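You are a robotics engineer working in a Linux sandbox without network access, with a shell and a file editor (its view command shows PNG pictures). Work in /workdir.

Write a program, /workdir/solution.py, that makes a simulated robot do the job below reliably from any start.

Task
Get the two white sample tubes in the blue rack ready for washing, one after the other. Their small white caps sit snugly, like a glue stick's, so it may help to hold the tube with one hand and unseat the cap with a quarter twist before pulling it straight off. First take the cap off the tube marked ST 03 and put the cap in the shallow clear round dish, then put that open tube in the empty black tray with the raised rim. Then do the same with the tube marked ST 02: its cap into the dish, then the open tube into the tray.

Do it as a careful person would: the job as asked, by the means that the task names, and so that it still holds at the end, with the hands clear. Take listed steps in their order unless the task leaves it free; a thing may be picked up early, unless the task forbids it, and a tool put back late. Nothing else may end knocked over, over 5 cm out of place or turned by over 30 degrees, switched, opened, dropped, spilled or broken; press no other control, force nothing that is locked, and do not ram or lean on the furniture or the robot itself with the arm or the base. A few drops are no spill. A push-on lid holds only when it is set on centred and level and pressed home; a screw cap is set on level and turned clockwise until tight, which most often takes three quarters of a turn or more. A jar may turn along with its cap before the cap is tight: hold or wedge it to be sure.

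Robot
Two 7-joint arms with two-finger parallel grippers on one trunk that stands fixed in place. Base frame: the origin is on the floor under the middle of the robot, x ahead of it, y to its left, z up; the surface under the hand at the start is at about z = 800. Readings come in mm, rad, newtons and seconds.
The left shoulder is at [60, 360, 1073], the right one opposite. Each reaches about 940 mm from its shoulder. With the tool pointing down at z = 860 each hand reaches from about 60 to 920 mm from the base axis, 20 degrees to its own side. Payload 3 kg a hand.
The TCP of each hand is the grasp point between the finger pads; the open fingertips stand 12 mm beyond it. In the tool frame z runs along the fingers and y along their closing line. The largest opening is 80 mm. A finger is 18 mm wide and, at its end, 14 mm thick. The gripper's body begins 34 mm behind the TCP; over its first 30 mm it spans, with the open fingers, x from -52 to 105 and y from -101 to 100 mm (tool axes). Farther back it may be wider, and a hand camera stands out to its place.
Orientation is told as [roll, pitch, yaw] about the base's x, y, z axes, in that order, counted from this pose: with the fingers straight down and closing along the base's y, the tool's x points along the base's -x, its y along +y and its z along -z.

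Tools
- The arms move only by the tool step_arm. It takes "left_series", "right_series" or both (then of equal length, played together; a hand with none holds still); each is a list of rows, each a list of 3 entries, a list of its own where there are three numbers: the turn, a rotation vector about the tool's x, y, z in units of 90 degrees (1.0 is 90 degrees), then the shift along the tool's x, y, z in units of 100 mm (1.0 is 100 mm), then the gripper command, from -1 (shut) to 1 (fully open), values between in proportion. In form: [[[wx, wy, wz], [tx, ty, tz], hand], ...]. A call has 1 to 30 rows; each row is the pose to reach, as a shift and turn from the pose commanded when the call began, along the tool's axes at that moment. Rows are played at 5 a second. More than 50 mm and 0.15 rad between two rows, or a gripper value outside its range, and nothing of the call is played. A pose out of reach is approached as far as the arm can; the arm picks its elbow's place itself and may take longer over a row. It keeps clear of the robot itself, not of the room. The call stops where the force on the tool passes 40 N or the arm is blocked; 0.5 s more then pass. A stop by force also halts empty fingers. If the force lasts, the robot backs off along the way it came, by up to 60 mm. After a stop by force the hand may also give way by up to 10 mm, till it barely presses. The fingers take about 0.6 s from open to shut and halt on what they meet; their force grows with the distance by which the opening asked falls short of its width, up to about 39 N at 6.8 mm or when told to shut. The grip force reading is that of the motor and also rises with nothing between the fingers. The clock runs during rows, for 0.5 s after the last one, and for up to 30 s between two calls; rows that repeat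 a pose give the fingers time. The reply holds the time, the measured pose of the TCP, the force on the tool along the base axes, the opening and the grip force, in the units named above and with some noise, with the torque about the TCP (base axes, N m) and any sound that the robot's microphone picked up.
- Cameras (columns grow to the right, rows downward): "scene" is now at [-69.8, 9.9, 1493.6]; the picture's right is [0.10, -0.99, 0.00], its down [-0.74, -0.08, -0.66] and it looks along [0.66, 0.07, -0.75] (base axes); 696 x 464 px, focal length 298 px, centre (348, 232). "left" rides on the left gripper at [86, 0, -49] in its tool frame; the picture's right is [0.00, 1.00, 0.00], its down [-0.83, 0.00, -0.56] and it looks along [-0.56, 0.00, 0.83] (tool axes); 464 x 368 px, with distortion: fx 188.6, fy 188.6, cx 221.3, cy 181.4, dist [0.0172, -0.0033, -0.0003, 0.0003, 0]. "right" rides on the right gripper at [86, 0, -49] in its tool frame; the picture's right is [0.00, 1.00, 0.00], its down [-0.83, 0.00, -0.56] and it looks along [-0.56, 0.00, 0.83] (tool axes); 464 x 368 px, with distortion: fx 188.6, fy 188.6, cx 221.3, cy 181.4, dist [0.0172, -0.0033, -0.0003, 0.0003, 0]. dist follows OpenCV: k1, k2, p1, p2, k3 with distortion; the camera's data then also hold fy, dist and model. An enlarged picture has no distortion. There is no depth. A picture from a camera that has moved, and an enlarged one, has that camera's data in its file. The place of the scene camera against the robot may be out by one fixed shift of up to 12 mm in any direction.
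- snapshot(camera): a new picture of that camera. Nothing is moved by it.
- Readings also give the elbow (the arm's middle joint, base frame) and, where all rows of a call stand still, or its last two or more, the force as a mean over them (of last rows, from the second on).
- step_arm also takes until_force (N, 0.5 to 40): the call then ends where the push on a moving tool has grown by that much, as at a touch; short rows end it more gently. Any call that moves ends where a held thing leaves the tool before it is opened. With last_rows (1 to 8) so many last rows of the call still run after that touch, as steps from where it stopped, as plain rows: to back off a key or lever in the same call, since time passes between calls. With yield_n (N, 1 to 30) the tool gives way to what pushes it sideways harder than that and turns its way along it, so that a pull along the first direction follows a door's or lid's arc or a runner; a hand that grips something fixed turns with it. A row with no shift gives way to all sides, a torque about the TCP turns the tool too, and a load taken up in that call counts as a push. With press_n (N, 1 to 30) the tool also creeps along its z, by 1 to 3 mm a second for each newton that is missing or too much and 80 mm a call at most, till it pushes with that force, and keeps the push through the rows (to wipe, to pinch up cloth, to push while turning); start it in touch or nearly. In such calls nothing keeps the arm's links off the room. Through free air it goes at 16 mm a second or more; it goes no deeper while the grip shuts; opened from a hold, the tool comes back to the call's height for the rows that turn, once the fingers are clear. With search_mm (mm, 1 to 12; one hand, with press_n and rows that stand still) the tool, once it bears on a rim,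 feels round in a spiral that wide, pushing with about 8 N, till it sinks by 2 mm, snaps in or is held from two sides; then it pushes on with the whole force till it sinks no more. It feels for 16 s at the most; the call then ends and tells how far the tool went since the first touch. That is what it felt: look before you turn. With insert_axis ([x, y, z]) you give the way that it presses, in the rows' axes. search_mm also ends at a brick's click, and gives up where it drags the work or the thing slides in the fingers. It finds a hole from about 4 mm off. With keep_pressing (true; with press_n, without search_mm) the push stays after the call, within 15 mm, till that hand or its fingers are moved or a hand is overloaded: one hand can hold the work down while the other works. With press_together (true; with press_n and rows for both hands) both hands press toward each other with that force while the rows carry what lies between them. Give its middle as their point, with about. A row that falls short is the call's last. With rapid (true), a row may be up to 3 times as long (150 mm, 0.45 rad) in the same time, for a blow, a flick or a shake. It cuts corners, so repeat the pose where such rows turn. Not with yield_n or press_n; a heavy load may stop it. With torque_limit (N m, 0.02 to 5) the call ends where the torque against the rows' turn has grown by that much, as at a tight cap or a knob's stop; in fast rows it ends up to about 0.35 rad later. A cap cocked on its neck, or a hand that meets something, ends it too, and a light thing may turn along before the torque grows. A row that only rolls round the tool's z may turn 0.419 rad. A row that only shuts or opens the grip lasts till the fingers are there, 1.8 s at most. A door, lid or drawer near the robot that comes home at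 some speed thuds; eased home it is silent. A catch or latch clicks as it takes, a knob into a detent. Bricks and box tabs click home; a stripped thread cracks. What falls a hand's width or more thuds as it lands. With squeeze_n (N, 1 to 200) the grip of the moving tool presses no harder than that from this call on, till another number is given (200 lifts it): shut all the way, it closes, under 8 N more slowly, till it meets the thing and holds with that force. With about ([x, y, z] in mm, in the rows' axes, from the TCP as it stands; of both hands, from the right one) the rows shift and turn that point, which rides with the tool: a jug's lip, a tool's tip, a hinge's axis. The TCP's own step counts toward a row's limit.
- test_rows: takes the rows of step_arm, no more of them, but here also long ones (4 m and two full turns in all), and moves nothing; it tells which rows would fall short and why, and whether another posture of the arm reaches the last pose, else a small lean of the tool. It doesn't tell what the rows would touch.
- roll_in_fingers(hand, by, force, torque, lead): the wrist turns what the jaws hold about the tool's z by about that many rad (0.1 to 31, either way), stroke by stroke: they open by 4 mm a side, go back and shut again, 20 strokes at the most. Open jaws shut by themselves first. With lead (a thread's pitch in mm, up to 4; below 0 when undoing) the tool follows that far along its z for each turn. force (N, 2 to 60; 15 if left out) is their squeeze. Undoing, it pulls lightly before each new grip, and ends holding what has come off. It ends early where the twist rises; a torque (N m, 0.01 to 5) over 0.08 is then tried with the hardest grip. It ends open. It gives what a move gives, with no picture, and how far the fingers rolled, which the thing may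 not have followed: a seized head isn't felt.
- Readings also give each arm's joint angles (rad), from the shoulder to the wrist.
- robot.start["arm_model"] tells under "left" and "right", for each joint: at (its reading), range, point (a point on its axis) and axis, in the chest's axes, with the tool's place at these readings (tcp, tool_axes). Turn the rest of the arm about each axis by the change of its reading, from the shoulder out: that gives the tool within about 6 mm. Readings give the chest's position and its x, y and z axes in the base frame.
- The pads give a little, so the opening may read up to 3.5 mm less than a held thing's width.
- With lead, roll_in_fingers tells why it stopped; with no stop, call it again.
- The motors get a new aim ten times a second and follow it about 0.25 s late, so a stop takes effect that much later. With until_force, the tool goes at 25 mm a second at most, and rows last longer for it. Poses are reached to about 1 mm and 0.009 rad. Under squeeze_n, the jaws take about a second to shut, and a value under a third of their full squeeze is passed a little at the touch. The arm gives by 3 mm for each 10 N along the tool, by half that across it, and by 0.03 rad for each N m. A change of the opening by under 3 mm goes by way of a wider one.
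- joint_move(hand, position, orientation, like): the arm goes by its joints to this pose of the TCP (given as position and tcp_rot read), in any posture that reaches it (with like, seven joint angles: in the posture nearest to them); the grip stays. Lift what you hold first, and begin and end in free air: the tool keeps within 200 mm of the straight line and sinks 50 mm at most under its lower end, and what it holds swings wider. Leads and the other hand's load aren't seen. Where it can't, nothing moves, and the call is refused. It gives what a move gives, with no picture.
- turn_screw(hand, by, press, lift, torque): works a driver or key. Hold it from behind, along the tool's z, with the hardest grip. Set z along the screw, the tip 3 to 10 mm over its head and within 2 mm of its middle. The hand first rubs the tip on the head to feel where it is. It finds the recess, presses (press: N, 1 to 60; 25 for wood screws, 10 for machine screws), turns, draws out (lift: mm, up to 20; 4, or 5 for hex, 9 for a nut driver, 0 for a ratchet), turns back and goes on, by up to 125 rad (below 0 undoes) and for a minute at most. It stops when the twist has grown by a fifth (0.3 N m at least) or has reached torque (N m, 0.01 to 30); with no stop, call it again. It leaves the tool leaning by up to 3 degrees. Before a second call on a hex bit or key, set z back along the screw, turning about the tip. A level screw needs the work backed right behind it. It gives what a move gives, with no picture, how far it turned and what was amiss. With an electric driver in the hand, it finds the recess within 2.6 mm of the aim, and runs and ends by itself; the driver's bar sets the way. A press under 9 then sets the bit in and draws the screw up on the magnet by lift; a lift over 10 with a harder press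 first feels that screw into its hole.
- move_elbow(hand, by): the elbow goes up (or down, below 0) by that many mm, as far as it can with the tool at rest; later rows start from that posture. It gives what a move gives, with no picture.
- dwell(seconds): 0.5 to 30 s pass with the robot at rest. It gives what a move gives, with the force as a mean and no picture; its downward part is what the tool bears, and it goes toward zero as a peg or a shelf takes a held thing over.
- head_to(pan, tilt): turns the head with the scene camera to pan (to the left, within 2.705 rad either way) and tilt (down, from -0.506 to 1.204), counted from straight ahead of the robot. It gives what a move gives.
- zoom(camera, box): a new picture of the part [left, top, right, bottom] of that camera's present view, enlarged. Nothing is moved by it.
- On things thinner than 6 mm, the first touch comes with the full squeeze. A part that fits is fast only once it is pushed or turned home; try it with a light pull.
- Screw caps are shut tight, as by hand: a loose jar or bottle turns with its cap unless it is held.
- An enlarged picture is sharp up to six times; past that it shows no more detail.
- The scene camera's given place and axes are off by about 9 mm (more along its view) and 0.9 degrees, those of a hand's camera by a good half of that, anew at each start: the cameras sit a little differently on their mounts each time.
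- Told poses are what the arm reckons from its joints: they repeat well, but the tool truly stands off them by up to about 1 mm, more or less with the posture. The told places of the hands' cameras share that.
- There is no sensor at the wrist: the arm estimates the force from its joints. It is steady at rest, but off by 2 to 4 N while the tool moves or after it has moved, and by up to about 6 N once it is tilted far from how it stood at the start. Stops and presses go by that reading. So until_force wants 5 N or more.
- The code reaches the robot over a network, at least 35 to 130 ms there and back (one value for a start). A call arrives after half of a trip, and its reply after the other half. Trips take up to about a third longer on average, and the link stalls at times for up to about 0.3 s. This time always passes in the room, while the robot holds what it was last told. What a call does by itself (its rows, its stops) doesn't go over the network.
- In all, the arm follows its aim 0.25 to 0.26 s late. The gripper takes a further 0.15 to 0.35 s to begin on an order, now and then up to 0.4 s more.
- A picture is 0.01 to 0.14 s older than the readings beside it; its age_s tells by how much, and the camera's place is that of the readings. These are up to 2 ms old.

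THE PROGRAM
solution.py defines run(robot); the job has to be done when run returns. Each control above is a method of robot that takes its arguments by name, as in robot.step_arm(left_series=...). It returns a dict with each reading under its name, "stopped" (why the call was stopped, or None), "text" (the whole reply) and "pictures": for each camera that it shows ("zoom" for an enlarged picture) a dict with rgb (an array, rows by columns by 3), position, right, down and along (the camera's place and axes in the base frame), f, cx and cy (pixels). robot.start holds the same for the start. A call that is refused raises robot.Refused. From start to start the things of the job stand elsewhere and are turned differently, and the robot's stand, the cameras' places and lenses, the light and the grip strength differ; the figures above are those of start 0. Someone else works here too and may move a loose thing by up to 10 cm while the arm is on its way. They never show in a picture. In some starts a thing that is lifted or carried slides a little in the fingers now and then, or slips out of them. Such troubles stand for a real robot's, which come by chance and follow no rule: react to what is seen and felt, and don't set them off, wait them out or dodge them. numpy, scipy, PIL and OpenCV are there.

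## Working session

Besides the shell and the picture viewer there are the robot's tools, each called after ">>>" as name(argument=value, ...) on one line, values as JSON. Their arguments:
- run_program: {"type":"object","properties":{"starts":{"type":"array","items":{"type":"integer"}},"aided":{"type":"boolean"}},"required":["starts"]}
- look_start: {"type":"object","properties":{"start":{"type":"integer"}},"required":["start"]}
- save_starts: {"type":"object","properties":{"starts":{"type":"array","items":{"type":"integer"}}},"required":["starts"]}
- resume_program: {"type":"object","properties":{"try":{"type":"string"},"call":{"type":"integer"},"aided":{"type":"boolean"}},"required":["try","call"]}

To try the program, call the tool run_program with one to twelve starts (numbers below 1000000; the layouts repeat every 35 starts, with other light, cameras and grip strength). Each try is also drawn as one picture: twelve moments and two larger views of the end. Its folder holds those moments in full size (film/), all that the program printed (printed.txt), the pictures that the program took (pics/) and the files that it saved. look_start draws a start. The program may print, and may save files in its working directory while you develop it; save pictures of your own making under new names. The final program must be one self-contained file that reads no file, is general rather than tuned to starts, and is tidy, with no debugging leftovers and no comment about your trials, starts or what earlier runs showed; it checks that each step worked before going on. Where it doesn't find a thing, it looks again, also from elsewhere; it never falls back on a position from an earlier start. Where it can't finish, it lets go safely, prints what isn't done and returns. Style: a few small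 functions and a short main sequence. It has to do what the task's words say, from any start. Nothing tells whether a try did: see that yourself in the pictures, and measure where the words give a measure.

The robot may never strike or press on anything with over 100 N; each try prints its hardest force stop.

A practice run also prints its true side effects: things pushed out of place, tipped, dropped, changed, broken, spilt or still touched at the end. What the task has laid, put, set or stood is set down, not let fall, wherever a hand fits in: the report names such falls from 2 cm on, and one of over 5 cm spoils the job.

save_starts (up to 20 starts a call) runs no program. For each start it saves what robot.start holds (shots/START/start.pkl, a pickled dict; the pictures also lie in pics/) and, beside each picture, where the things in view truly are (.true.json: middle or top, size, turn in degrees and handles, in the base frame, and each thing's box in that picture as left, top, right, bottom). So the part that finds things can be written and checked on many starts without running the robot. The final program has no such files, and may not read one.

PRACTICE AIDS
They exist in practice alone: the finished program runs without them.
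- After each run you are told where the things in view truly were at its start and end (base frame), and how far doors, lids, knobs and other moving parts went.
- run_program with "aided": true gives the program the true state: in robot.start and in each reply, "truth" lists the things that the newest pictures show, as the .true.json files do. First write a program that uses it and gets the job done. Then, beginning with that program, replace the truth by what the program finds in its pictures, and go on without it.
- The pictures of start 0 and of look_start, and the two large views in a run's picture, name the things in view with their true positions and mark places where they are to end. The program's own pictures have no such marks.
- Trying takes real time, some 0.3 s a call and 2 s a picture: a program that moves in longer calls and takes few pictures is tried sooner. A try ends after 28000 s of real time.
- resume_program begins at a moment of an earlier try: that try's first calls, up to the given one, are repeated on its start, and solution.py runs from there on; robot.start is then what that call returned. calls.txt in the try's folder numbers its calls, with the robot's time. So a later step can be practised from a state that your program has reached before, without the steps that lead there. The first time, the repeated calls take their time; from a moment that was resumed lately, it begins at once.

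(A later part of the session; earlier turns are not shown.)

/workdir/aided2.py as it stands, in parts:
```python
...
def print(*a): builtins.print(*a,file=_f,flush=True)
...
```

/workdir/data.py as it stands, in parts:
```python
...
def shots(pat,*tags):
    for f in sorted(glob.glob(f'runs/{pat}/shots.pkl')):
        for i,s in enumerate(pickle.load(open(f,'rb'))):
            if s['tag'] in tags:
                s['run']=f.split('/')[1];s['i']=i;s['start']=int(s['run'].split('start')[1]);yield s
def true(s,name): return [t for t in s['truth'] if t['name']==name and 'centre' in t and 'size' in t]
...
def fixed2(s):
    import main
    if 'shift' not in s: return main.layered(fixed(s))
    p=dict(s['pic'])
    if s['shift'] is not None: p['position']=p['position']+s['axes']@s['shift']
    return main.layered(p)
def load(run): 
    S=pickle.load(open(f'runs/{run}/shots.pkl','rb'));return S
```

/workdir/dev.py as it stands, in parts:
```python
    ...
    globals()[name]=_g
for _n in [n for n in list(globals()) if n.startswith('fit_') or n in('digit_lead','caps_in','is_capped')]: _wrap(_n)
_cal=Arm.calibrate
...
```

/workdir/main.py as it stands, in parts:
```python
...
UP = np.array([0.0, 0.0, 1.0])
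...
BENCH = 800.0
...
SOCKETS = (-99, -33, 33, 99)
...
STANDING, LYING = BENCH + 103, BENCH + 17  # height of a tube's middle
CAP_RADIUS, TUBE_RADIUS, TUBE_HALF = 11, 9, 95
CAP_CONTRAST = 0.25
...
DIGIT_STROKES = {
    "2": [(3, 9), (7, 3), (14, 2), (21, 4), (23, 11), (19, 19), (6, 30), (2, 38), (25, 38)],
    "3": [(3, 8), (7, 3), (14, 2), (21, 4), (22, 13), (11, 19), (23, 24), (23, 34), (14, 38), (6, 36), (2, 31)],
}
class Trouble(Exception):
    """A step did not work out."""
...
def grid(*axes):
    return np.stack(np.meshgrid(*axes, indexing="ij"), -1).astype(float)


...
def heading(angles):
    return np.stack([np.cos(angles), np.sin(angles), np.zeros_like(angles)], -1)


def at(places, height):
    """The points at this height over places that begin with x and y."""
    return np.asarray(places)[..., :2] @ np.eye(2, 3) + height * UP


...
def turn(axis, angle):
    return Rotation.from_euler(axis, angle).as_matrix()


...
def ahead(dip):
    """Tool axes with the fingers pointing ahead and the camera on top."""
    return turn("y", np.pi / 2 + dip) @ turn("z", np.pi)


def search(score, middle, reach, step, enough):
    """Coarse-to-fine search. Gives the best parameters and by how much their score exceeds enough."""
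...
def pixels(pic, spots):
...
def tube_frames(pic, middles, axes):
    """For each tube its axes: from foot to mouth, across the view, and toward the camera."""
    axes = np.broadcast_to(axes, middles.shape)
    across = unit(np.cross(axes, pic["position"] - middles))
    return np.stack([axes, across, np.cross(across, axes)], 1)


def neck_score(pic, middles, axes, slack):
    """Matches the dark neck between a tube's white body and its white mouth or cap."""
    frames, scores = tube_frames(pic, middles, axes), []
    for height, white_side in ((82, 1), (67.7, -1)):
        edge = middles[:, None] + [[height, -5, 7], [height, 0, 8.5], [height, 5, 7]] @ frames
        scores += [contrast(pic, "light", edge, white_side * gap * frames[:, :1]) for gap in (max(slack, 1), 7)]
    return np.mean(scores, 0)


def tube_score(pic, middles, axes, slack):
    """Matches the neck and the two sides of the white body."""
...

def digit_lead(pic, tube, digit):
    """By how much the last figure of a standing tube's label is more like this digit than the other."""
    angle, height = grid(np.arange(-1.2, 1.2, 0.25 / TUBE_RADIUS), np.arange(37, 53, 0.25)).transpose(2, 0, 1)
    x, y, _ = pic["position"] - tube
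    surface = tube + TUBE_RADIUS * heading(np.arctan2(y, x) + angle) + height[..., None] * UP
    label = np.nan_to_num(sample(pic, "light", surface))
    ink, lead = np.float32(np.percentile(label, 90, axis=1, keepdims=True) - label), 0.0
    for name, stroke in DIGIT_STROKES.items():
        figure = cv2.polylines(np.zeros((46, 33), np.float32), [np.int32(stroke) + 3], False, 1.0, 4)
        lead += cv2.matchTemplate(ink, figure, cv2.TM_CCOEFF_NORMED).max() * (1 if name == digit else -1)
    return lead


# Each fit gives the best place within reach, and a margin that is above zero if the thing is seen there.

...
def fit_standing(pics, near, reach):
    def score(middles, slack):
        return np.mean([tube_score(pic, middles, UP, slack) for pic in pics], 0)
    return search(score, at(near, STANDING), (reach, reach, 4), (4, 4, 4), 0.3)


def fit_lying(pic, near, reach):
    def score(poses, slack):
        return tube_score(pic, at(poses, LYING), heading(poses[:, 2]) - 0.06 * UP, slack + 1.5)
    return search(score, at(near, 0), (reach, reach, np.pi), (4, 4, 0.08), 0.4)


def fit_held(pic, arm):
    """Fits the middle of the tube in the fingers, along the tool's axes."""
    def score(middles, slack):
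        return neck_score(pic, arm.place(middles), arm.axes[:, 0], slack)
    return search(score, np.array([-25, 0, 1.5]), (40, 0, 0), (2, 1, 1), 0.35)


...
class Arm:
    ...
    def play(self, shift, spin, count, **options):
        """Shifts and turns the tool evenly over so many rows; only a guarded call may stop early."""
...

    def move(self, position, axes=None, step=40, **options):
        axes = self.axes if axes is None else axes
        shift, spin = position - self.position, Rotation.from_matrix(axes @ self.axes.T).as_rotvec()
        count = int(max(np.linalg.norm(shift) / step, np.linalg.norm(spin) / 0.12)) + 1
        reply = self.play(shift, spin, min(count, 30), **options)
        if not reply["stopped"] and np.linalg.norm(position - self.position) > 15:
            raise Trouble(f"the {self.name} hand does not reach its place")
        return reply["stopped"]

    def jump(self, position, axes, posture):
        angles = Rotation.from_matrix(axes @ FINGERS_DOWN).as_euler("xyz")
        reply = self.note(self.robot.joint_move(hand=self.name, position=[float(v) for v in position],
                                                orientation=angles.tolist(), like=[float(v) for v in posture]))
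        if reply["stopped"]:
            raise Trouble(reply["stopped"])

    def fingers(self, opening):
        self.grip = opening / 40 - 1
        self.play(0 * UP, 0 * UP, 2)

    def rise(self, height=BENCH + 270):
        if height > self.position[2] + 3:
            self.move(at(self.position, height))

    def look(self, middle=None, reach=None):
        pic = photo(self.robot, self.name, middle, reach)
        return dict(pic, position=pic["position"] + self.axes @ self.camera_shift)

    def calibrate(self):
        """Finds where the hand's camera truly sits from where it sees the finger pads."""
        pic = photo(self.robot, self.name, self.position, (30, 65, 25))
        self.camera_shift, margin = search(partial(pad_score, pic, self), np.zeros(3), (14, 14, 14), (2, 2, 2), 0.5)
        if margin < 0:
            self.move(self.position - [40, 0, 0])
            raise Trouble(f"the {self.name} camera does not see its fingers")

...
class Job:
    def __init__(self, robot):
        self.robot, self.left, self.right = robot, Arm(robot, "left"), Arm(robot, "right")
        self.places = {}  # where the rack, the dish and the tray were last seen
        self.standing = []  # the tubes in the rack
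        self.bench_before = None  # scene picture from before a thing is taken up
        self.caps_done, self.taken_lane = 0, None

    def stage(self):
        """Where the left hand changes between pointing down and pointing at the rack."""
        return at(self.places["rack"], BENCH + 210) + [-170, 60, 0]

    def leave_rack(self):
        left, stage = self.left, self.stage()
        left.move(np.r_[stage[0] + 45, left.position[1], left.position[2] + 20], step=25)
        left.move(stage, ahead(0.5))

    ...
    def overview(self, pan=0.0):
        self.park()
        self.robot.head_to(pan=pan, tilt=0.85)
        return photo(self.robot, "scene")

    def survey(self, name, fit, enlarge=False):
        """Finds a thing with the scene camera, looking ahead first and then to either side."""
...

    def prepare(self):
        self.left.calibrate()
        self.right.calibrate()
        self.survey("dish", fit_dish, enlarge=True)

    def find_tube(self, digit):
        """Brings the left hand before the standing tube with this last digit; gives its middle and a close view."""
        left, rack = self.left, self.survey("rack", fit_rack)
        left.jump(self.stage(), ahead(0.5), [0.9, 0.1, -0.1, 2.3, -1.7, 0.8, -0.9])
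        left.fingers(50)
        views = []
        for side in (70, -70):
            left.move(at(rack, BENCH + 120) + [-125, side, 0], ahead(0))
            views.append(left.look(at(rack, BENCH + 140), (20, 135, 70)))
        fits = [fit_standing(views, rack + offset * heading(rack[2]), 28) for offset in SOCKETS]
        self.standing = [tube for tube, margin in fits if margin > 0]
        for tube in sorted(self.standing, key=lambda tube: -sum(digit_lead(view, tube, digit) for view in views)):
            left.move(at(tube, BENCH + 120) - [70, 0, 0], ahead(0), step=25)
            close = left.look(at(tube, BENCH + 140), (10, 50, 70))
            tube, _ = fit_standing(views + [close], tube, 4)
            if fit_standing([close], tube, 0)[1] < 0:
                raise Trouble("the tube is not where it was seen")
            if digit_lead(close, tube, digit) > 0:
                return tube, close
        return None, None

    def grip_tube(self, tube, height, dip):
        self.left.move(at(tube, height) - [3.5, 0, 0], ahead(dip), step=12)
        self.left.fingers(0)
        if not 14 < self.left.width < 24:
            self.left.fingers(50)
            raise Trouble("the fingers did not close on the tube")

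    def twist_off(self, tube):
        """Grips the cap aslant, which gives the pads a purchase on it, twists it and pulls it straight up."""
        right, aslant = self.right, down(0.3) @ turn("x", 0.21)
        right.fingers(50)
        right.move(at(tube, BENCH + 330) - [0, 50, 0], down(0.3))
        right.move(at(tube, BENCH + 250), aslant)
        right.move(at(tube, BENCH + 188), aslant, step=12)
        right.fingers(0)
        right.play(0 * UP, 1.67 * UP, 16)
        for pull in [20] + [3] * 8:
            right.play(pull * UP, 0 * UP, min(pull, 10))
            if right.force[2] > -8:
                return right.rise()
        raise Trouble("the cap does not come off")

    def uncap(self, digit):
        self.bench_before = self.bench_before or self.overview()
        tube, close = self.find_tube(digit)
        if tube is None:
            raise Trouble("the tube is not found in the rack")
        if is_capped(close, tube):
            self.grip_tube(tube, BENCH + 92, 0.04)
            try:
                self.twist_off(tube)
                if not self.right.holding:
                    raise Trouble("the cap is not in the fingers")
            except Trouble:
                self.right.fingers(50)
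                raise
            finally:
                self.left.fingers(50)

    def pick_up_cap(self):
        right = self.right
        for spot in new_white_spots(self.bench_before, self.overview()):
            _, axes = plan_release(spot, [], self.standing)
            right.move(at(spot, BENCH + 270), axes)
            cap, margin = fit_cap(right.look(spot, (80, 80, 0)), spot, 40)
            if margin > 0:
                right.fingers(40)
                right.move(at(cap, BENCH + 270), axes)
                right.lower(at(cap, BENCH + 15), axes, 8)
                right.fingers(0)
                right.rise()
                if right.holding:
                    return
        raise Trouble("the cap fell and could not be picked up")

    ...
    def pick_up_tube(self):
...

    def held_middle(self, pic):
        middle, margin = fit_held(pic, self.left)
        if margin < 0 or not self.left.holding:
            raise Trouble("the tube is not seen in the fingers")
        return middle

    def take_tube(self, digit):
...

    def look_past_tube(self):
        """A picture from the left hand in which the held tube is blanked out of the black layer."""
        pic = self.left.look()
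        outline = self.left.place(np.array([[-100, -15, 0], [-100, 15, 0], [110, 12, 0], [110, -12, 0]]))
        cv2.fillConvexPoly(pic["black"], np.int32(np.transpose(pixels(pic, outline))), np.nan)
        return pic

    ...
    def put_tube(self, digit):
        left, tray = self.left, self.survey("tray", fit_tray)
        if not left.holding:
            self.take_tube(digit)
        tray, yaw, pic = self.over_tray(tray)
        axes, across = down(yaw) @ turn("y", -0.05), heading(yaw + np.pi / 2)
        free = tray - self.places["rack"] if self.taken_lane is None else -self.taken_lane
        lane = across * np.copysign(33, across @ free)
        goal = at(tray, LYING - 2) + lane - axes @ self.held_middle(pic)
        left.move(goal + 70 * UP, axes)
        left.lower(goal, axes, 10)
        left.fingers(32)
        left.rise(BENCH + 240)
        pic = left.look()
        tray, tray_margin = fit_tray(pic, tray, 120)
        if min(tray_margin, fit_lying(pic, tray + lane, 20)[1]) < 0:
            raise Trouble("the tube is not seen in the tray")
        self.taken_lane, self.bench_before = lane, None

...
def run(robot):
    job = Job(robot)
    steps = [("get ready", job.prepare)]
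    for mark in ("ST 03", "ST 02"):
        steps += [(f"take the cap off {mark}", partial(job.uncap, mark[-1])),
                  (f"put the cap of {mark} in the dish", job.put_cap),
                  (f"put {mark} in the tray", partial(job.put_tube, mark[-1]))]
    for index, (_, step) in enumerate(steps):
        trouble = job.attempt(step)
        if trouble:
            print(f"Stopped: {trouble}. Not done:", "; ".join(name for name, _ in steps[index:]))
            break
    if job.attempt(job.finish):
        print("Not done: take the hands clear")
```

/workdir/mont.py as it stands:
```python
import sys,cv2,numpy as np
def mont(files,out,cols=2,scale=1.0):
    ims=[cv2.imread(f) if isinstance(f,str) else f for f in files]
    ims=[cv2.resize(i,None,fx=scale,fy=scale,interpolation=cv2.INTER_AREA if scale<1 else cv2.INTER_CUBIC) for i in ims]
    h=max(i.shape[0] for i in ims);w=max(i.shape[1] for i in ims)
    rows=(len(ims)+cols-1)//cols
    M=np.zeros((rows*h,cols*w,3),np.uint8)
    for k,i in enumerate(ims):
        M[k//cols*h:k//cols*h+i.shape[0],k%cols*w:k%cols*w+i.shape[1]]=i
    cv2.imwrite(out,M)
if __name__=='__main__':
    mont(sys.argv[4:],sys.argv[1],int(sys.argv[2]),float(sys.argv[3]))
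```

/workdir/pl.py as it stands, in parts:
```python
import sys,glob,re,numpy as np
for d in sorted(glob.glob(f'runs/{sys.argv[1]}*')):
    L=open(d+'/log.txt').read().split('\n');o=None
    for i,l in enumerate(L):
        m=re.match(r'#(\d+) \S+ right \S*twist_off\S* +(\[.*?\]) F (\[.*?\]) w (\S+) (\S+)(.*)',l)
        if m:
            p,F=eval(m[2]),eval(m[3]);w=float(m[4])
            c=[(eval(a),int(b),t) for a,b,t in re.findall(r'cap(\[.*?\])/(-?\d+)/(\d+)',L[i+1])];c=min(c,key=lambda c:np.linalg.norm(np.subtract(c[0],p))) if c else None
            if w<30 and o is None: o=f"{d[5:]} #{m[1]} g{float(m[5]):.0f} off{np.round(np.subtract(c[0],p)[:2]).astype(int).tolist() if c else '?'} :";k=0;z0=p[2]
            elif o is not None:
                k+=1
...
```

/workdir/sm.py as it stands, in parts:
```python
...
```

```bash
cd /workdir && cat > t15.py <<'E'
from data import *
import main,sys
from main import *
import pickle,os
def cases():
    out=[]
    for f in sorted(glob.glob('runs/019_*/shots.pkl')+glob.glob('runs/02[1-9]_*/shots.pkl')+glob.glob('runs/03*/shots.pkl')):
        S=pickle.load(open(f,'rb'));run=[]
        for i,s in enumerate(S+[dict(tag='',cam='')]):
            if s['tag']=='find_tube' and s['cam']=='left': run.append(s)
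            else:
                if len(run)>=3:
                    T=[np.array(t['centre'],float) for t in true(run[2],'sample tube')]
                    if T:
                        t=min(T,key=lambda t:np.linalg.norm(t-run[2]['pos']))
                        out.append((f.split('/')[1],i,[fixed2(r) for r in run[:3]],t))
                run=[]
    return out
C=cases()
def ev(name,score,sel=(0,1,2),verbose=False):
    E=[];Q=[]
    for run,i,P,t in C:
        P=[P[k] for k in sel]
        m,q=search(lambda m,s:np.mean([score(p,m,s) for p in P],0),t+[1.3,-1,0],(8,8,4),(4,4,4),0)
        E.append(m-t);Q.append(q)
        if verbose: print(run,i,t,np.round(m-t,1),round(q,2))
    E=np.array(E);print(name,'mean',E.mean(0).round(2),'sd',E.std(0).round(2),'max',abs(E).max(0).round(1),'q',np.round([min(Q),np.mean(Q)],2))
if __name__=='__main__':
    ev('cur',lambda p,m,s:tube_score(p,m,UP,s),verbose=True)
    ev('cur2',lambda p,m,s:tube_score(p,m,UP,s),(0,1))
E
python t15.py
```

```text
019_start35 14 [ 684. -164.  903.] [-3.2 -0.8  1. ] 0.64
019_start35 25 [ 685. -166.  903.] [-3.5 -1.   0.8] 0.63
019_start35 33 [ 687. -102.  903.] [-2.  -0.5  0.2] 0.67
019_start35 44 [ 687. -105.  903.] [-1.7 -1.   0.2] 0.64
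019_start40 14 [ 684. -214.  903.] [-1.  -1.5  0.2] 0.54
019_start40 25 [ 684. -216.  903.] [-2.7 -0.8  0.5] 0.55
021_start36 17 [ 734. -164.  903.] [-4.7 -0.2  0.2] 0.58
021_start36 28 [ 738. -166.  903.] [-4.2 -0.2  0.8] 0.59
021_start40 16 [ 684. -214.  903.] [-3.  -0.5  0.5] 0.54
021_start40 27 [ 685. -215.  903.] [-3.2 -1.2  0.8] 0.55
021_start40 36 [ 687. -150.  903.] [-1.5 -1.2  0.2] 0.6
021_start40 47 [ 685. -151.  903.] [ 0.3 -2.   0.2] 0.6
022_start36 16 [ 734. -164.  903.] [-4.7 -0.2  0.5] 0.58
022_start36 20 [ 742. -168.  903.] [-4.   0.2  0.2] 0.58
022_start37 16 [ 734. -164.  903.] [-1.2  0.2 -0.5] 0.56
022_start37 27 [ 733. -164.  903.] [-0.7 -0.5 -0.2] 0.58
022_start37 36 [735. -99. 903.] [-0.2 -0.5 -0.2] 0.61
022_start37 47 [ 735. -101.  903.] [-1.5  0.  -0.2] 0.61
022_start38 16 [ 634. -164.  903.] [-4.2 -1.2  1.2] 0.54
022_start38 27 [ 639. -166.  903.] [-4.5 -1.5  1.8] 0.53
022_start38 35 [ 639. -103.  903.] [-0.7 -2.   1.2] 0.54
022_start38 46 [ 639. -105.  903.] [-1.  -2.8  1.2] 0.57
022_start39 16 [ 634. -164.  903.] [-4.7 -1.   1. ] 0.57
022_start39 27 [ 635. -166.  903.] [-4.2 -1.2  0.8] 0.56
022_start39 35 [ 637. -101.  903.] [-1.5 -2.2  0.5] 0.6
022_start39 46 [ 636. -103.  903.] [-1.5 -2.   0.5] 0.6
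022_start41 16 [ 684. -164.  903.] [-2.   0.  -0.2] 0.48
022_start41 27 [ 686. -164.  903.] [-2.2  0.   0.5] 0.5
022_start41 35 [ 687. -100.  903.] [-1.2 -1.   0.2] 0.55
022_start41 46 [ 686. -101.  903.] [-1.5 -1.5  0. ] 0.56
022_start42 16 [ 684. -164.  903.] [-4.7 -0.8  0.8] 0.57
022_start42 20 [ 695. -167.  903.] [-5.  -0.5  1. ] 0.58
022_start42 31 [ 696. -168.  903.] [-4.2 -1.5  0.8] 0.58
022_start42 39 [ 694. -103.  903.] [-0.7 -1.8  0.5] 0.61
022_start42 50 [ 695. -105.  903.] [-1.2 -2.   0.5] 0.56
022_start43 16 [ 684. -164.  903.] [-4.2 -0.8  0.2] 0.61
022_start43 27 [ 688. -165.  903.] [-4.  -0.8  0.8] 0.57
022_start43 35 [ 688. -100.  903.] [-3.  -1.5  0.5] 0.62
022_start43 46 [ 689. -101.  903.] [-3. -2.  0.] 0.63
022_start44 16 [ 634. -164.  903.] [-3.7 -2.   1. ] 0.53
022_start44 27 [ 636. -166.  903.] [-3.7 -2.2  1. ] 0.53
022_start44 35 [ 638. -102.  903.] [-0.5 -3.2  0.5] 0.57
022_start44 46 [ 638. -106.  903.] [-0.7 -2.8  0.5] 0.59
cur mean [-2.55 -1.16  0.51] sd [1.53 0.84 0.46] max [5.  3.2 1.8] q [0.48 0.58]
cur2 mean [-2.3  -1.35  0.42] sd [1.42 1.02 0.41] max [5.  3.8 1.2] q [0.52 0.59]
```

```bash
cd /workdir && cat > t16.py <<'E'
from t15 import *
ims=[]
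for run,i,P,t in [c for c in C if c[1]==16 and c[0] in('022_start36','022_start37','022_start38','022_start42')]:
    for p in P:
        fr=tube_frames(p,t[None],UP)[0]
        G=t+grid(np.arange(110,-45,-.25),np.arange(20,-20,-.25),[0])[:,:,0]@fr
        u,v=pixels(p,G);im=cv2.remap(p['rgb'],np.float32(u-.5),np.float32(v-.5),1)[...,::-1].copy()
        for s in(-9,9): im[::8,int((20-s)*4)]=(0,0,255)
        ims.append(im)
mont(ims,'v/a.png',12,1)
E
python t16.py
```

```text
(no output)
```

View /workdir/v/a.png

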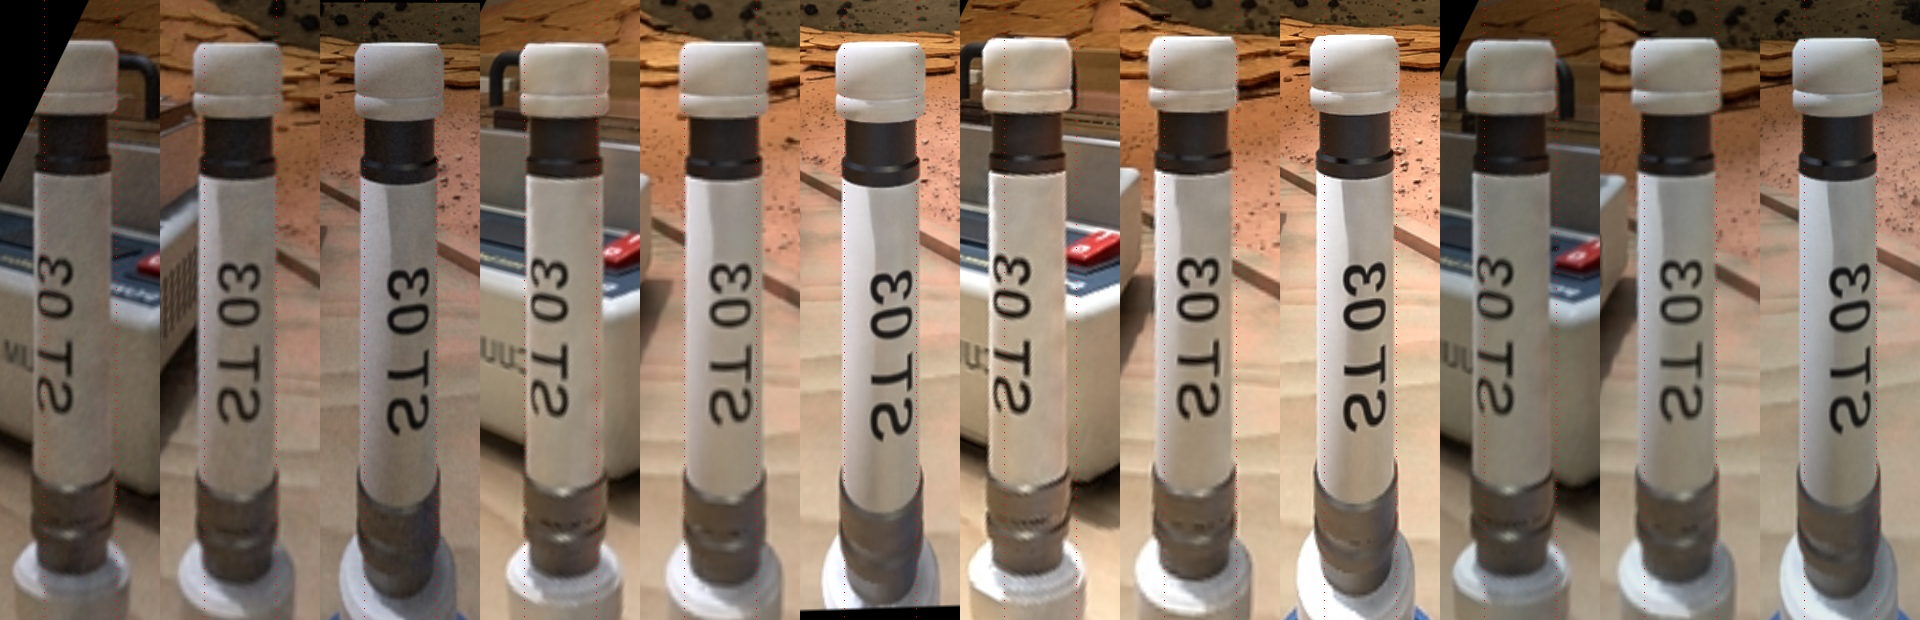

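```bash
cd /workdir && cat > t17.py <<'E'
from t15 import *
import json
main.TUBE_RADIUS=9.5
for run,i,P,t in C:
    if i>17 and not 33<=i<=36: continue
    o=''
    for p in P:
        fr=tube_frames(p,t[None],UP)[0]
        offs=np.arange(-5,5,.1);sc=tube_score(p,t+offs[:,None]*fr[1],UP,.3)
        ray=t-p['position'];o+=f" ang{np.degrees(np.arctan2(ray[1],ray[0])):4.0f} off{offs[sc.argmax()]:5.1f} |"
    d=pickle.load(open(f"shots/{int(run.split('start')[1])%35}/start.pkl",'rb'))
    S=load(run);k=[s['pic'].get('dist') for s in S if s['cam']=='left' and 'dist' in s['pic']]
    print(run,i,o,k[0][:4] if k else '')
print({k:v for k,v in C[0][2][0].items() if np.size(v)<6})
E
python t17.py
```

```text
019_start35 14  ang -44 off  2.8 | ang -16 off  1.9 | ang  -2 off  1.0 | [ 0.0172 -0.0033 -0.0003  0.0003]
019_start35 33  ang -30 off  1.3 | ang   5 off  0.4 | ang  -2 off -0.0 | [ 0.0172 -0.0033 -0.0003  0.0003]
019_start40 14  ang -43 off  1.0 | ang  -9 off  1.1 | ang   4 off  0.1 | [ 0.0172 -0.0033 -0.0003  0.0003]
021_start36 17  ang -46 off  2.4 | ang -14 off  1.3 | ang  -1 off  0.3 | [ 0.0172 -0.0033 -0.0003  0.0003]
021_start40 16  ang -46 off  1.5 | ang  -6 off  0.9 | ang   4 off  0.4 | [ 0.0172 -0.0033 -0.0003  0.0003]
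021_start40 36  ang -30 off  0.9 | ang  18 off  0.6 | ang   4 off  1.2 | [ 0.0172 -0.0033 -0.0003  0.0003]
022_start36 16  ang -46 off  2.4 | ang -14 off  1.3 | ang  -1 off  0.6 | 
022_start37 16  ang -41 off -0.5 | ang  -5 off -0.7 | ang   2 off -0.1 | [ 0.0172 -0.0033 -0.0003  0.0003]
022_start37 36  ang -27 off -0.0 | ang  16 off -0.0 | ang   2 off  0.2 | [ 0.0172 -0.0033 -0.0003  0.0003]
022_start38 16  ang -42 off  3.6 | ang  -8 off  1.9 | ang  -1 off  1.5 | [ 0.0172 -0.0033 -0.0003  0.0003]
022_start38 35  ang -29 off  3.1 | ang  12 off  2.2 | ang  -1 off  0.8 | [ 0.0172 -0.0033 -0.0003  0.0003]
022_start39 16  ang -42 off  3.0 | ang  -9 off  2.3 | ang   1 off  0.8 | [ 0.0172 -0.0033 -0.0003  0.0003]
022_start39 35  ang -28 off  2.6 | ang  11 off  2.4 | ang   2 off  1.5 | [ 0.0172 -0.0033 -0.0003  0.0003]
022_start41 16  ang -41 off -0.0 | ang  -5 off  0.5 | ang   2 off -0.0 | [ 0.0172 -0.0033 -0.0003  0.0003]
022_start41 35  ang -27 off  0.9 | ang  16 off  0.7 | ang   2 off  1.3 | [ 0.0172 -0.0033 -0.0003  0.0003]
022_start42 16  ang -43 off  2.7 | ang  -8 off  1.3 | ang   3 off  0.4 | [ 0.0172 -0.0033 -0.0003  0.0003]
022_start43 16  ang -47 off  2.7 | ang -10 off  1.3 | ang  -1 off  0.8 | [ 0.0172 -0.0033 -0.0003  0.0003]
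022_start43 35  ang -33 off  2.1 | ang  15 off  0.8 | ang  -0 off  0.2 | [ 0.0172 -0.0033 -0.0003  0.0003]
022_start44 16  ang -42 off  3.0 | ang  -9 off  2.4 | ang   2 off  1.8 | [ 0.0172 -0.0033 -0.0003  0.0003]
022_start44 35  ang -28 off  3.0 | ang  12 off  3.3 | ang   3 off  2.9 | [ 0.0172 -0.0033 -0.0003  0.0003]
{'position': array([ 505.94684674,    5.49725335, 1005.51758091]), 'right': array([-9.0e-04, -1.0e+00, -4.5e-03]), 'down': array([-0.5649,  0.0042, -0.8252]), 'along': array([ 0.8252,  0.0018, -0.5649]), 'f': 247.5, 'cx': 151.7, 'cy': 253.0, 'age_s': 0.047}
```

```bash
cd /workdir && cp main.py main_v2.py && python - <<'E'
s=open('main.py').read()
def rep(a,b,c=1):
    global s
    assert s.count(a)>=1,a
    s=s.replace(a,b)
def between(a,b,new):
    global s
    i=s.index(a);j=s.index(b,i);s=s[:i]+new+s[j:]
rep("CAP_RADIUS, TUBE_RADIUS, TUBE_HALF = 11, 9, 95","CAP_RADIUS, TUBE_RADIUS, TUBE_HALF = 11, 9.4, 95\nNECK = (67.7, 82)  # the dark band's ends, above the tube's middle")
rep("((82, 1), (67.7, -1))","zip(NECK, (-1, 1))")
between("def digit_lead(","    angle, height","def three_lead(pic, tube):\n    \"\"\"By how much the last figure of a standing tube's label is more like a 3 than a 2.\"\"\"\n")
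between("    ink, lead =","# Each fit gives",'''    ink, match = np.float32(np.percentile(label, 90, axis=1, keepdims=True) - label), {}
    for digit, stroke in DIGIT_STROKES.items():
        figure = cv2.polylines(np.zeros((46, 33), np.float32), [np.int32(stroke) + 3], False, 1.0, 4)
        match[digit] = cv2.matchTemplate(ink, figure, cv2.TM_CCOEFF_NORMED).max()
    return match["3"] - match["2"]


''')
rep("(reach, reach, np.pi), (4, 4, 0.08), 0.4)","(reach, reach, np.pi), (4, 4, 0.08), 0.62)")
rep("np.array([-25, 0, 1.5]), (40, 0, 0), (2, 1, 1), 0.35)","np.array([-30, 0, 1.5]), (44, 0, 0), (2, 1, 1), 0.65)")
between("    def move(self","    def jump(",'''    def move(self, position, axes=None, step=40, **options):
        """Goes straight to a pose. Tells whether a guarded move ended at a touch."""
        axes = self.axes if axes is None else axes
        for _ in range(2):
            shift, spin = position - self.position, Rotation.from_matrix(axes @ self.axes.T).as_rotvec()
            count = int(max(np.linalg.norm(shift) / step, np.linalg.norm(spin) / 0.12)) + 1
            touched = bool(self.play(shift, spin, min(count, 30), **options)["stopped"])
            if touched or np.linalg.norm(position - self.position) < 8:
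                return touched
        raise Trouble(f"the {self.name} hand does not reach its place")

''')
rep("        self.standing = []  # the tubes in the rack\n","        self.standing = {}  # the middles of the tubes in the rack, by socket\n        self.sockets = {}  # the socket of each tube, by its mark\n")
between("    def prepare(self)","    def grip_tube(",'''    def scan_rack(self):
        """Brings the left hand before the rack and notes which tubes stand in it."""
        left, rack = self.left, self.survey("rack", fit_rack)
        left.jump(self.stage(), ahead(0.5), [0.9, 0.1, -0.1, 2.3, -1.7, 0.8, -0.9])
        left.fingers(50)
        views = []
        for side in (70, -70):
            left.move(at(rack, BENCH + 120) + [-125, side, 0], ahead(0))
            views.append(left.look(at(rack, BENCH + 140), (20, 135, 70)))
        fits = {socket: fit_standing(views, rack + socket * heading(rack[2] % np.pi), 28) for socket in SOCKETS}
        self.standing = {socket: tube for socket, (tube, margin) in fits.items() if margin > 0}

    def inspect(self, tube, yaws):
        """Looks closely at a standing tube from these directions. Gives its middle and the last view."""
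        views = []
        for yaw in yaws:
            self.left.move(at(tube, BENCH + 120) - 85 * heading(yaw), turn("z", yaw) @ ahead(0), step=25)
            views.append(self.left.look(at(tube, BENCH + 140), (20, 20, 70)))
        tube, margin = fit_standing(views, tube, 8)
        if min(margin, fit_standing(views[-1:], tube, 0)[1]) < 0:
            raise Trouble("the tube is not where it was seen")
        return tube, views[-1]

    def prepare(self):
        self.left.calibrate()
        self.right.calibrate()
        self.survey("dish", fit_dish, enlarge=True)

    def read_labels(self):
        self.scan_rack()
        leads = {socket: three_lead(*self.inspect(tube, [0.0])) for socket, tube in self.standing.items()}
        if not min(leads.values(), default=0) < 0 < max(leads.values()):
            raise Trouble("the two labels are not found")
        self.sockets = {"ST 03": max(leads, key=leads.get), "ST 02": min(leads, key=leads.get)}

    def find_tube(self, mark):
        """Brings the left hand before this tube, if it stands in the rack. Gives its middle and a close view."""
        self.scan_rack()
        tube = self.standing.get(self.sockets[mark])
        return (None, None) if tube is None else self.inspect(tube, [-0.7, 0.0])

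''')
rep("def three_lead(pic, tube)","def three_lead(tube, pic)")
rep("[20] + [3] * 8","[20] + [3] * 16")
rep("self.standing)","self.standing.values())")
rep("(self, digit)","(self, mark)");rep("_tube(digit)","_tube(mark)");rep("mark[-1]","mark")
between("    def held_middle(","    def look_past_tube(",'''    def take_tube(self, mark):
        left = self.left
        self.bench_before = self.bench_before or self.overview()
        tube, _ = self.find_tube(mark)
        if tube is None:
            return self.pick_up_tube()
        self.grip_tube(tube, STANDING + 10, 0)
        seat = left.position
        left.move(seat + 80 * UP, step=15)
        middle, margin = fit_held(left.look(), left)
        if margin < 0 or middle[0] < -35:
            if left.holding:
                left.move(seat, step=4, until_force=6)
            left.fingers(50)
            raise Trouble("the tube slid in the fingers")
        left.rise(BENCH + 85 + TUBE_HALF - middle[0])
        self.leave_rack()

''')
rep("        goal = at(tray, LYING - 2) + lane - axes @ self.held_middle(pic)\n",
"""        middle, margin = fit_held(pic, left)
        if margin < 0:  # the neck is hidden once it has slid between the pads
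            middle[0] = -NECK[0]
        goal = at(tray, LYING - 2) + lane - axes @ middle
""")
rep("""        left.move(goal + 70 * UP, axes)
""","""        left.move(goal + 70 * UP, axes)
        if not left.holding:
            raise Trouble("the tube slipped out of the fingers")
""")
rep("""[("get ready", job.prepare)]""","""[("get ready", job.prepare), ("read the labels", job.read_labels)]""")
open('main.py','w').write(s)
E
sed -i "s/'digit_lead'/'three_lead'/" dev.py; grep -n "digit" main.py; cat main.py dev.py > solution.py; python -c "import solution"
```

```text
212:    for digit, stroke in DIGIT_STROKES.items():
214:        match[digit] = cv2.matchTemplate(ink, figure, cv2.TM_CCOEFF_NORMED).max()
```

>>> run_program(starts=[36,42,43,45], aided=true)

```text
start 36: the program ran to its end; ended at 260 s after 228 calls; force stops 0; side effects: none; picture: runs/023_start36/film.png
truly, at the start (base frame, mm): sample tube middle [734.0, -164.0, 903.0], turned -105.0 degrees; petri dish middle [629.0, -284.0, 807.0], turned 113.0 degrees; black tube tray top [509.0, 359.0, 802.0], turned -111.0 degrees; sample tube middle [734.0, -98.0, 903.0], turned -80.0 degrees; tube cap middle [734.0, -164.0, 995.0], turned -105.0 degrees; tube cap middle [734.0, -98.0, 995.0], turned -80.0 degrees; blue tube rack middle [730.0, -65.0, 819.0], turned -90.0 degrees; black tube tray middle [509.0, 359.0, 812.0], turned -111.0 degrees; crust crumb middle [719.0, 287.0, 804.0], turned -37.0 degrees
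truly, at the end (base frame, mm): sample tube middle [515.0, 394.0, 817.0], turned 70.0 degrees; petri dish middle [630.0, -285.0, 807.0], turned 113.0 degrees; black tube tray top [509.0, 359.0, 802.0], turned -111.0 degrees; sample tube middle [496.0, 330.0, 817.0], turned 67.0 degrees; black tube tray middle [509.0, 359.0, 812.0], turned -111.0 degrees; tube cap middle [616.0, -283.0, 812.0], turned -136.0 degrees
truly, parts that move: tester power switch turns from 0 (shut) to 18 (open) degrees: -0 at the start, -0 to -0 on the way, -0 at the end; green test button slides from 0 (shut) to 4 (open) mm: -0 at the start, -0 to -0 on the way, -0 at the end; tester lid turns from 0 (shut) to 100 (open) degrees: -0 at the start, -0 to -0 on the way, -0 at the end; vent valve turns from 0 (shut) to 90 (open) degrees: 0 at the start, 0 to 0 on the way, 0 at the end

start 42: the program ran to its end; ended at 253 s after 227 calls; force stops 0; side effects: none; picture: runs/023_start42/film.png
truly, at the start (base frame, mm): sample tube middle [684.0, -164.0, 903.0], turned -105.0 degrees; petri dish middle [458.0, -186.0, 807.0], turned 21.0 degrees; black tube tray top [485.0, 113.0, 802.0], turned 0.0 degrees; sample tube middle [684.0, -98.0, 903.0], turned -80.0 degrees; tube cap middle [684.0, -164.0, 995.0], turned -105.0 degrees; tube cap middle [684.0, -98.0, 995.0], turned -80.0 degrees; black tube tray middle [485.0, 113.0, 812.0], turned 0.0 degrees; tester power switch middle [886.0, -303.0, 891.0], turned to -0.0 degrees (shut 0.0, open 18.0); grey rock core middle [695.0, -501.0, 809.0], turned -90.0 degrees; blue tube rack middle [680.0, -65.0, 819.0], turned -90.0 degrees; green test button middle [888.0, -460.0, 890.0], slid to -0.0 (shut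 0.0, open 4.0); brown rock core middle [695.0, -541.0, 809.0], turned -90.0 degrees; white core tray middle [695.0, -540.0, 806.0], turned -90.0 degrees
truly, at the end (base frame, mm): sample tube middle [452.0, 110.0, 817.0], turned -2.0 degrees; petri dish middle [458.0, -185.0, 807.0], turned 21.0 degrees; black tube tray top [485.0, 113.0, 802.0], turned 0.0 degrees; sample tube middle [523.0, 113.0, 817.0], turned -2.0 degrees; crust crumb middle [655.0, 259.0, 804.0], turned -71.0 degrees
truly, parts that move: tester power switch turns from 0 (shut) to 18 (open) degrees: -0 at the start, -0 to -0 on the way, -0 at the end; green test button slides from 0 (shut) to 4 (open) mm: -0 at the start, -0 to -0 on the way, -0 at the end; tester lid turns from 0 (shut) to 100 (open) degrees: -0 at the start, -0 to -0 on the way, -0 at the end

start 43: the program ran to its end; ended at 263 s after 229 calls; force stops 0; side effects: none; picture: runs/023_start43/film.png
truly, at the start (base frame, mm): sample tube middle [684.0, -164.0, 903.0], turned -105.0 degrees; petri dish middle [508.0, -202.0, 807.0], turned 52.0 degrees; black tube tray top [480.0, 293.0, 802.0], turned -153.0 degrees; sample tube middle [684.0, -98.0, 903.0], turned -80.0 degrees; tube cap middle [684.0, -164.0, 995.0], turned -105.0 degrees; tube cap middle [684.0, -98.0, 995.0], turned -80.0 degrees
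truly, at the end (base frame, mm): sample tube middle [444.0, 275.0, 817.0], turned 27.0 degrees; petri dish middle [508.0, -202.0, 807.0], turned 52.0 degrees; black tube tray top [480.0, 293.0, 802.0], turned -153.0 degrees; sample tube middle [505.0, 304.0, 817.0], turned 27.0 degrees; black tube tray middle [480.0, 293.0, 812.0], turned -153.0 degrees; crust crumb middle [669.0, 287.0, 804.0], turned -37.0 degrees; crust crumb middle [655.0, 259.0, 804.0], turned -71.0 degrees; crust crumb middle [704.0, 371.0, 804.0], turned 0.0 degrees; crust crumb middle [707.0, 415.0, 804.0], turned -38.0 degrees; tube cap middle [495.0, -204.0, 812.0], turned -155.0 degrees
truly, parts that move: tester power switch turns from 0 (shut) to 18 (open) degrees: -0 at the start, -0 to -0 on the way, -0 at the end; green test button slides from 0 (shut) to 4 (open) mm: -0 at the start, -0 to -0 on the way, -0 at the end; tester lid turns from 0 (shut) to 100 (open) degrees: -0 at the start, -0 to -0 on the way, -0 at the end; vent valve turns from 0 (shut) to 90 (open) degrees: 0 at the start, 0 to 0 on the way, 0 at the end

start 45: the program ran to its end; ended at 258 s after 223 calls; force stops 0; side effects: none; picture: runs/023_start45/film.png
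truly, at the start (base frame, mm): sample tube middle [684.0, -164.0, 903.0], turned -105.0 degrees; petri dish middle [532.0, -330.0, 807.0], turned -17.0 degrees; black tube tray top [479.0, 39.0, 802.0], turned -32.0 degrees; sample tube middle [684.0, -98.0, 903.0], turned -80.0 degrees; tube cap middle [684.0, -164.0, 995.0], turned -105.0 degrees; tube cap middle [684.0, -98.0, 995.0], turned -80.0 degrees; grey rock core middle [695.0, -501.0, 809.0], turned -90.0 degrees; tester power switch middle [886.0, -303.0, 891.0], turned to -0.0 degrees (shut 0.0, open 18.0); blue tube rack middle [680.0, -65.0, 819.0], turned -90.0 degrees; brown rock core middle [695.0, -541.0, 809.0], turned -90.0 degrees; white core tray middle [695.0, -540.0, 806.0], turned -90.0 degrees; green test button middle [888.0, -460.0, 890.0], slid to -0.0 (shut 0.0, open 4.0)
truly, at the end (base frame, mm): sample tube middle [452.0, 59.0, 817.0], turned -31.0 degrees; petri dish middle [531.0, -331.0, 807.0], turned -16.0 degrees; black tube tray top [479.0, 39.0, 802.0], turned -32.0 degrees; sample tube middle [512.0, 23.0, 817.0], turned -35.0 degrees; tube cap middle [522.0, -328.0, 812.0], turned -130.0 degrees; tube cap middle [546.0, -329.0, 812.0], turned -92.0 degrees
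truly, parts that move: tester power switch turns from 0 (shut) to 18 (open) degrees: -0 at the start, -0 to -0 on the way, -0 at the end; green test button slides from 0 (shut) to 4 (open) mm: -0 at the start, -0 to -0 on the way, -0 at the end; tester lid turns from 0 (shut) to 100 (open) degrees: -0 at the start, -0 to -0 on the way, -0 at the end; vent valve turns from 0 (shut) to 90 (open) degrees: 0 at the start, 0 to 0 on the way, 0 at the end
```

```bash
cd /workdir; python sm.py 023; python pl.py 023
```

```text
== runs/023_start36 
   #131 139.6 left put_tube/lower  [504.5, 397.4, 820.2] F [-0.2, 0.3, 0.1] w 17.0 23.9 STOP
   #224 254.1 left put_tube/lower  [485.6, 334.6, 821.0] F [-0.9, 1.0, 1.4] w 17.0 24.0 STOP
== runs/023_start42 
   #132 137.6 left put_tube/lower  [453.9, 126.2, 819.4] F [-0.2, 0.1, 0.7] w 16.8 25.5 STOP
   #223 248.1 left put_tube/lower  [519.4, 125.6, 820.3] F [0.4, 1.2, 1.0] w 16.8 25.6 STOP
== runs/023_start43 
   #133 141.4 left put_tube/lower  [446.5, 286.7, 820.3] F [1.4, -0.7, 1.9] w 18.0 21.2 STOP
   #225 258.3 left put_tube/lower  [505.9, 316.2, 820.6] F [1.9, 0.3, 2.6] w 17.1 20.8 STOP
== runs/023_start45 
   #130 137.6 left put_tube/lower  [457.3, 67.3, 820.5] F [0.1, 0.3, 1.1] w 16.9 42.8 STOP
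   #219 252.1 left put_tube/lower  [514.0, 33.2, 820.4] F [-1.8, -0.2, -1.8] w 16.9 43.0 STOP
023_start36 #68 g24 off[0, 0] : tilt2 12/-23 13/-26 15/-28 17/-30 19/-30 32/0P 83/0 
023_start36 #160 g24 off[0, 1] : tilt1 11/-23 13/-26 14/-28 17/-30 32/0P 82/-2 
023_start42 #68 g25 off[1, 2] : tilt3 10/-20 12/-22 16/-22 18/-24 21/-25 22/-29 38/0P 82/-1 
023_start42 #161 g25 off[0, 0] : tilt1 13/-24 16/-24 18/-24 21/-24 32/0P 82/0 
023_start43 #68 g21 off[2, 1] : tilt3 10/-22 11/-24 14/-23 16/-24 19/-23 21/-26 23/-29 41/-3P 82/-0 
023_start43 #162 g21 off[1, 2] : tilt2 12/-25 16/-25 17/-28 21/-27 22/-31 34/-1P 82/-2 
023_start45 #68 g43 off[2, 1] : tilt3 9/-19 10/-21 11/-24 12/-27 31/2P 82/2 
023_start45 #159 g42 off[0, 0] : tilt1 12/-24 13/-26 24/2P 80/1 
```

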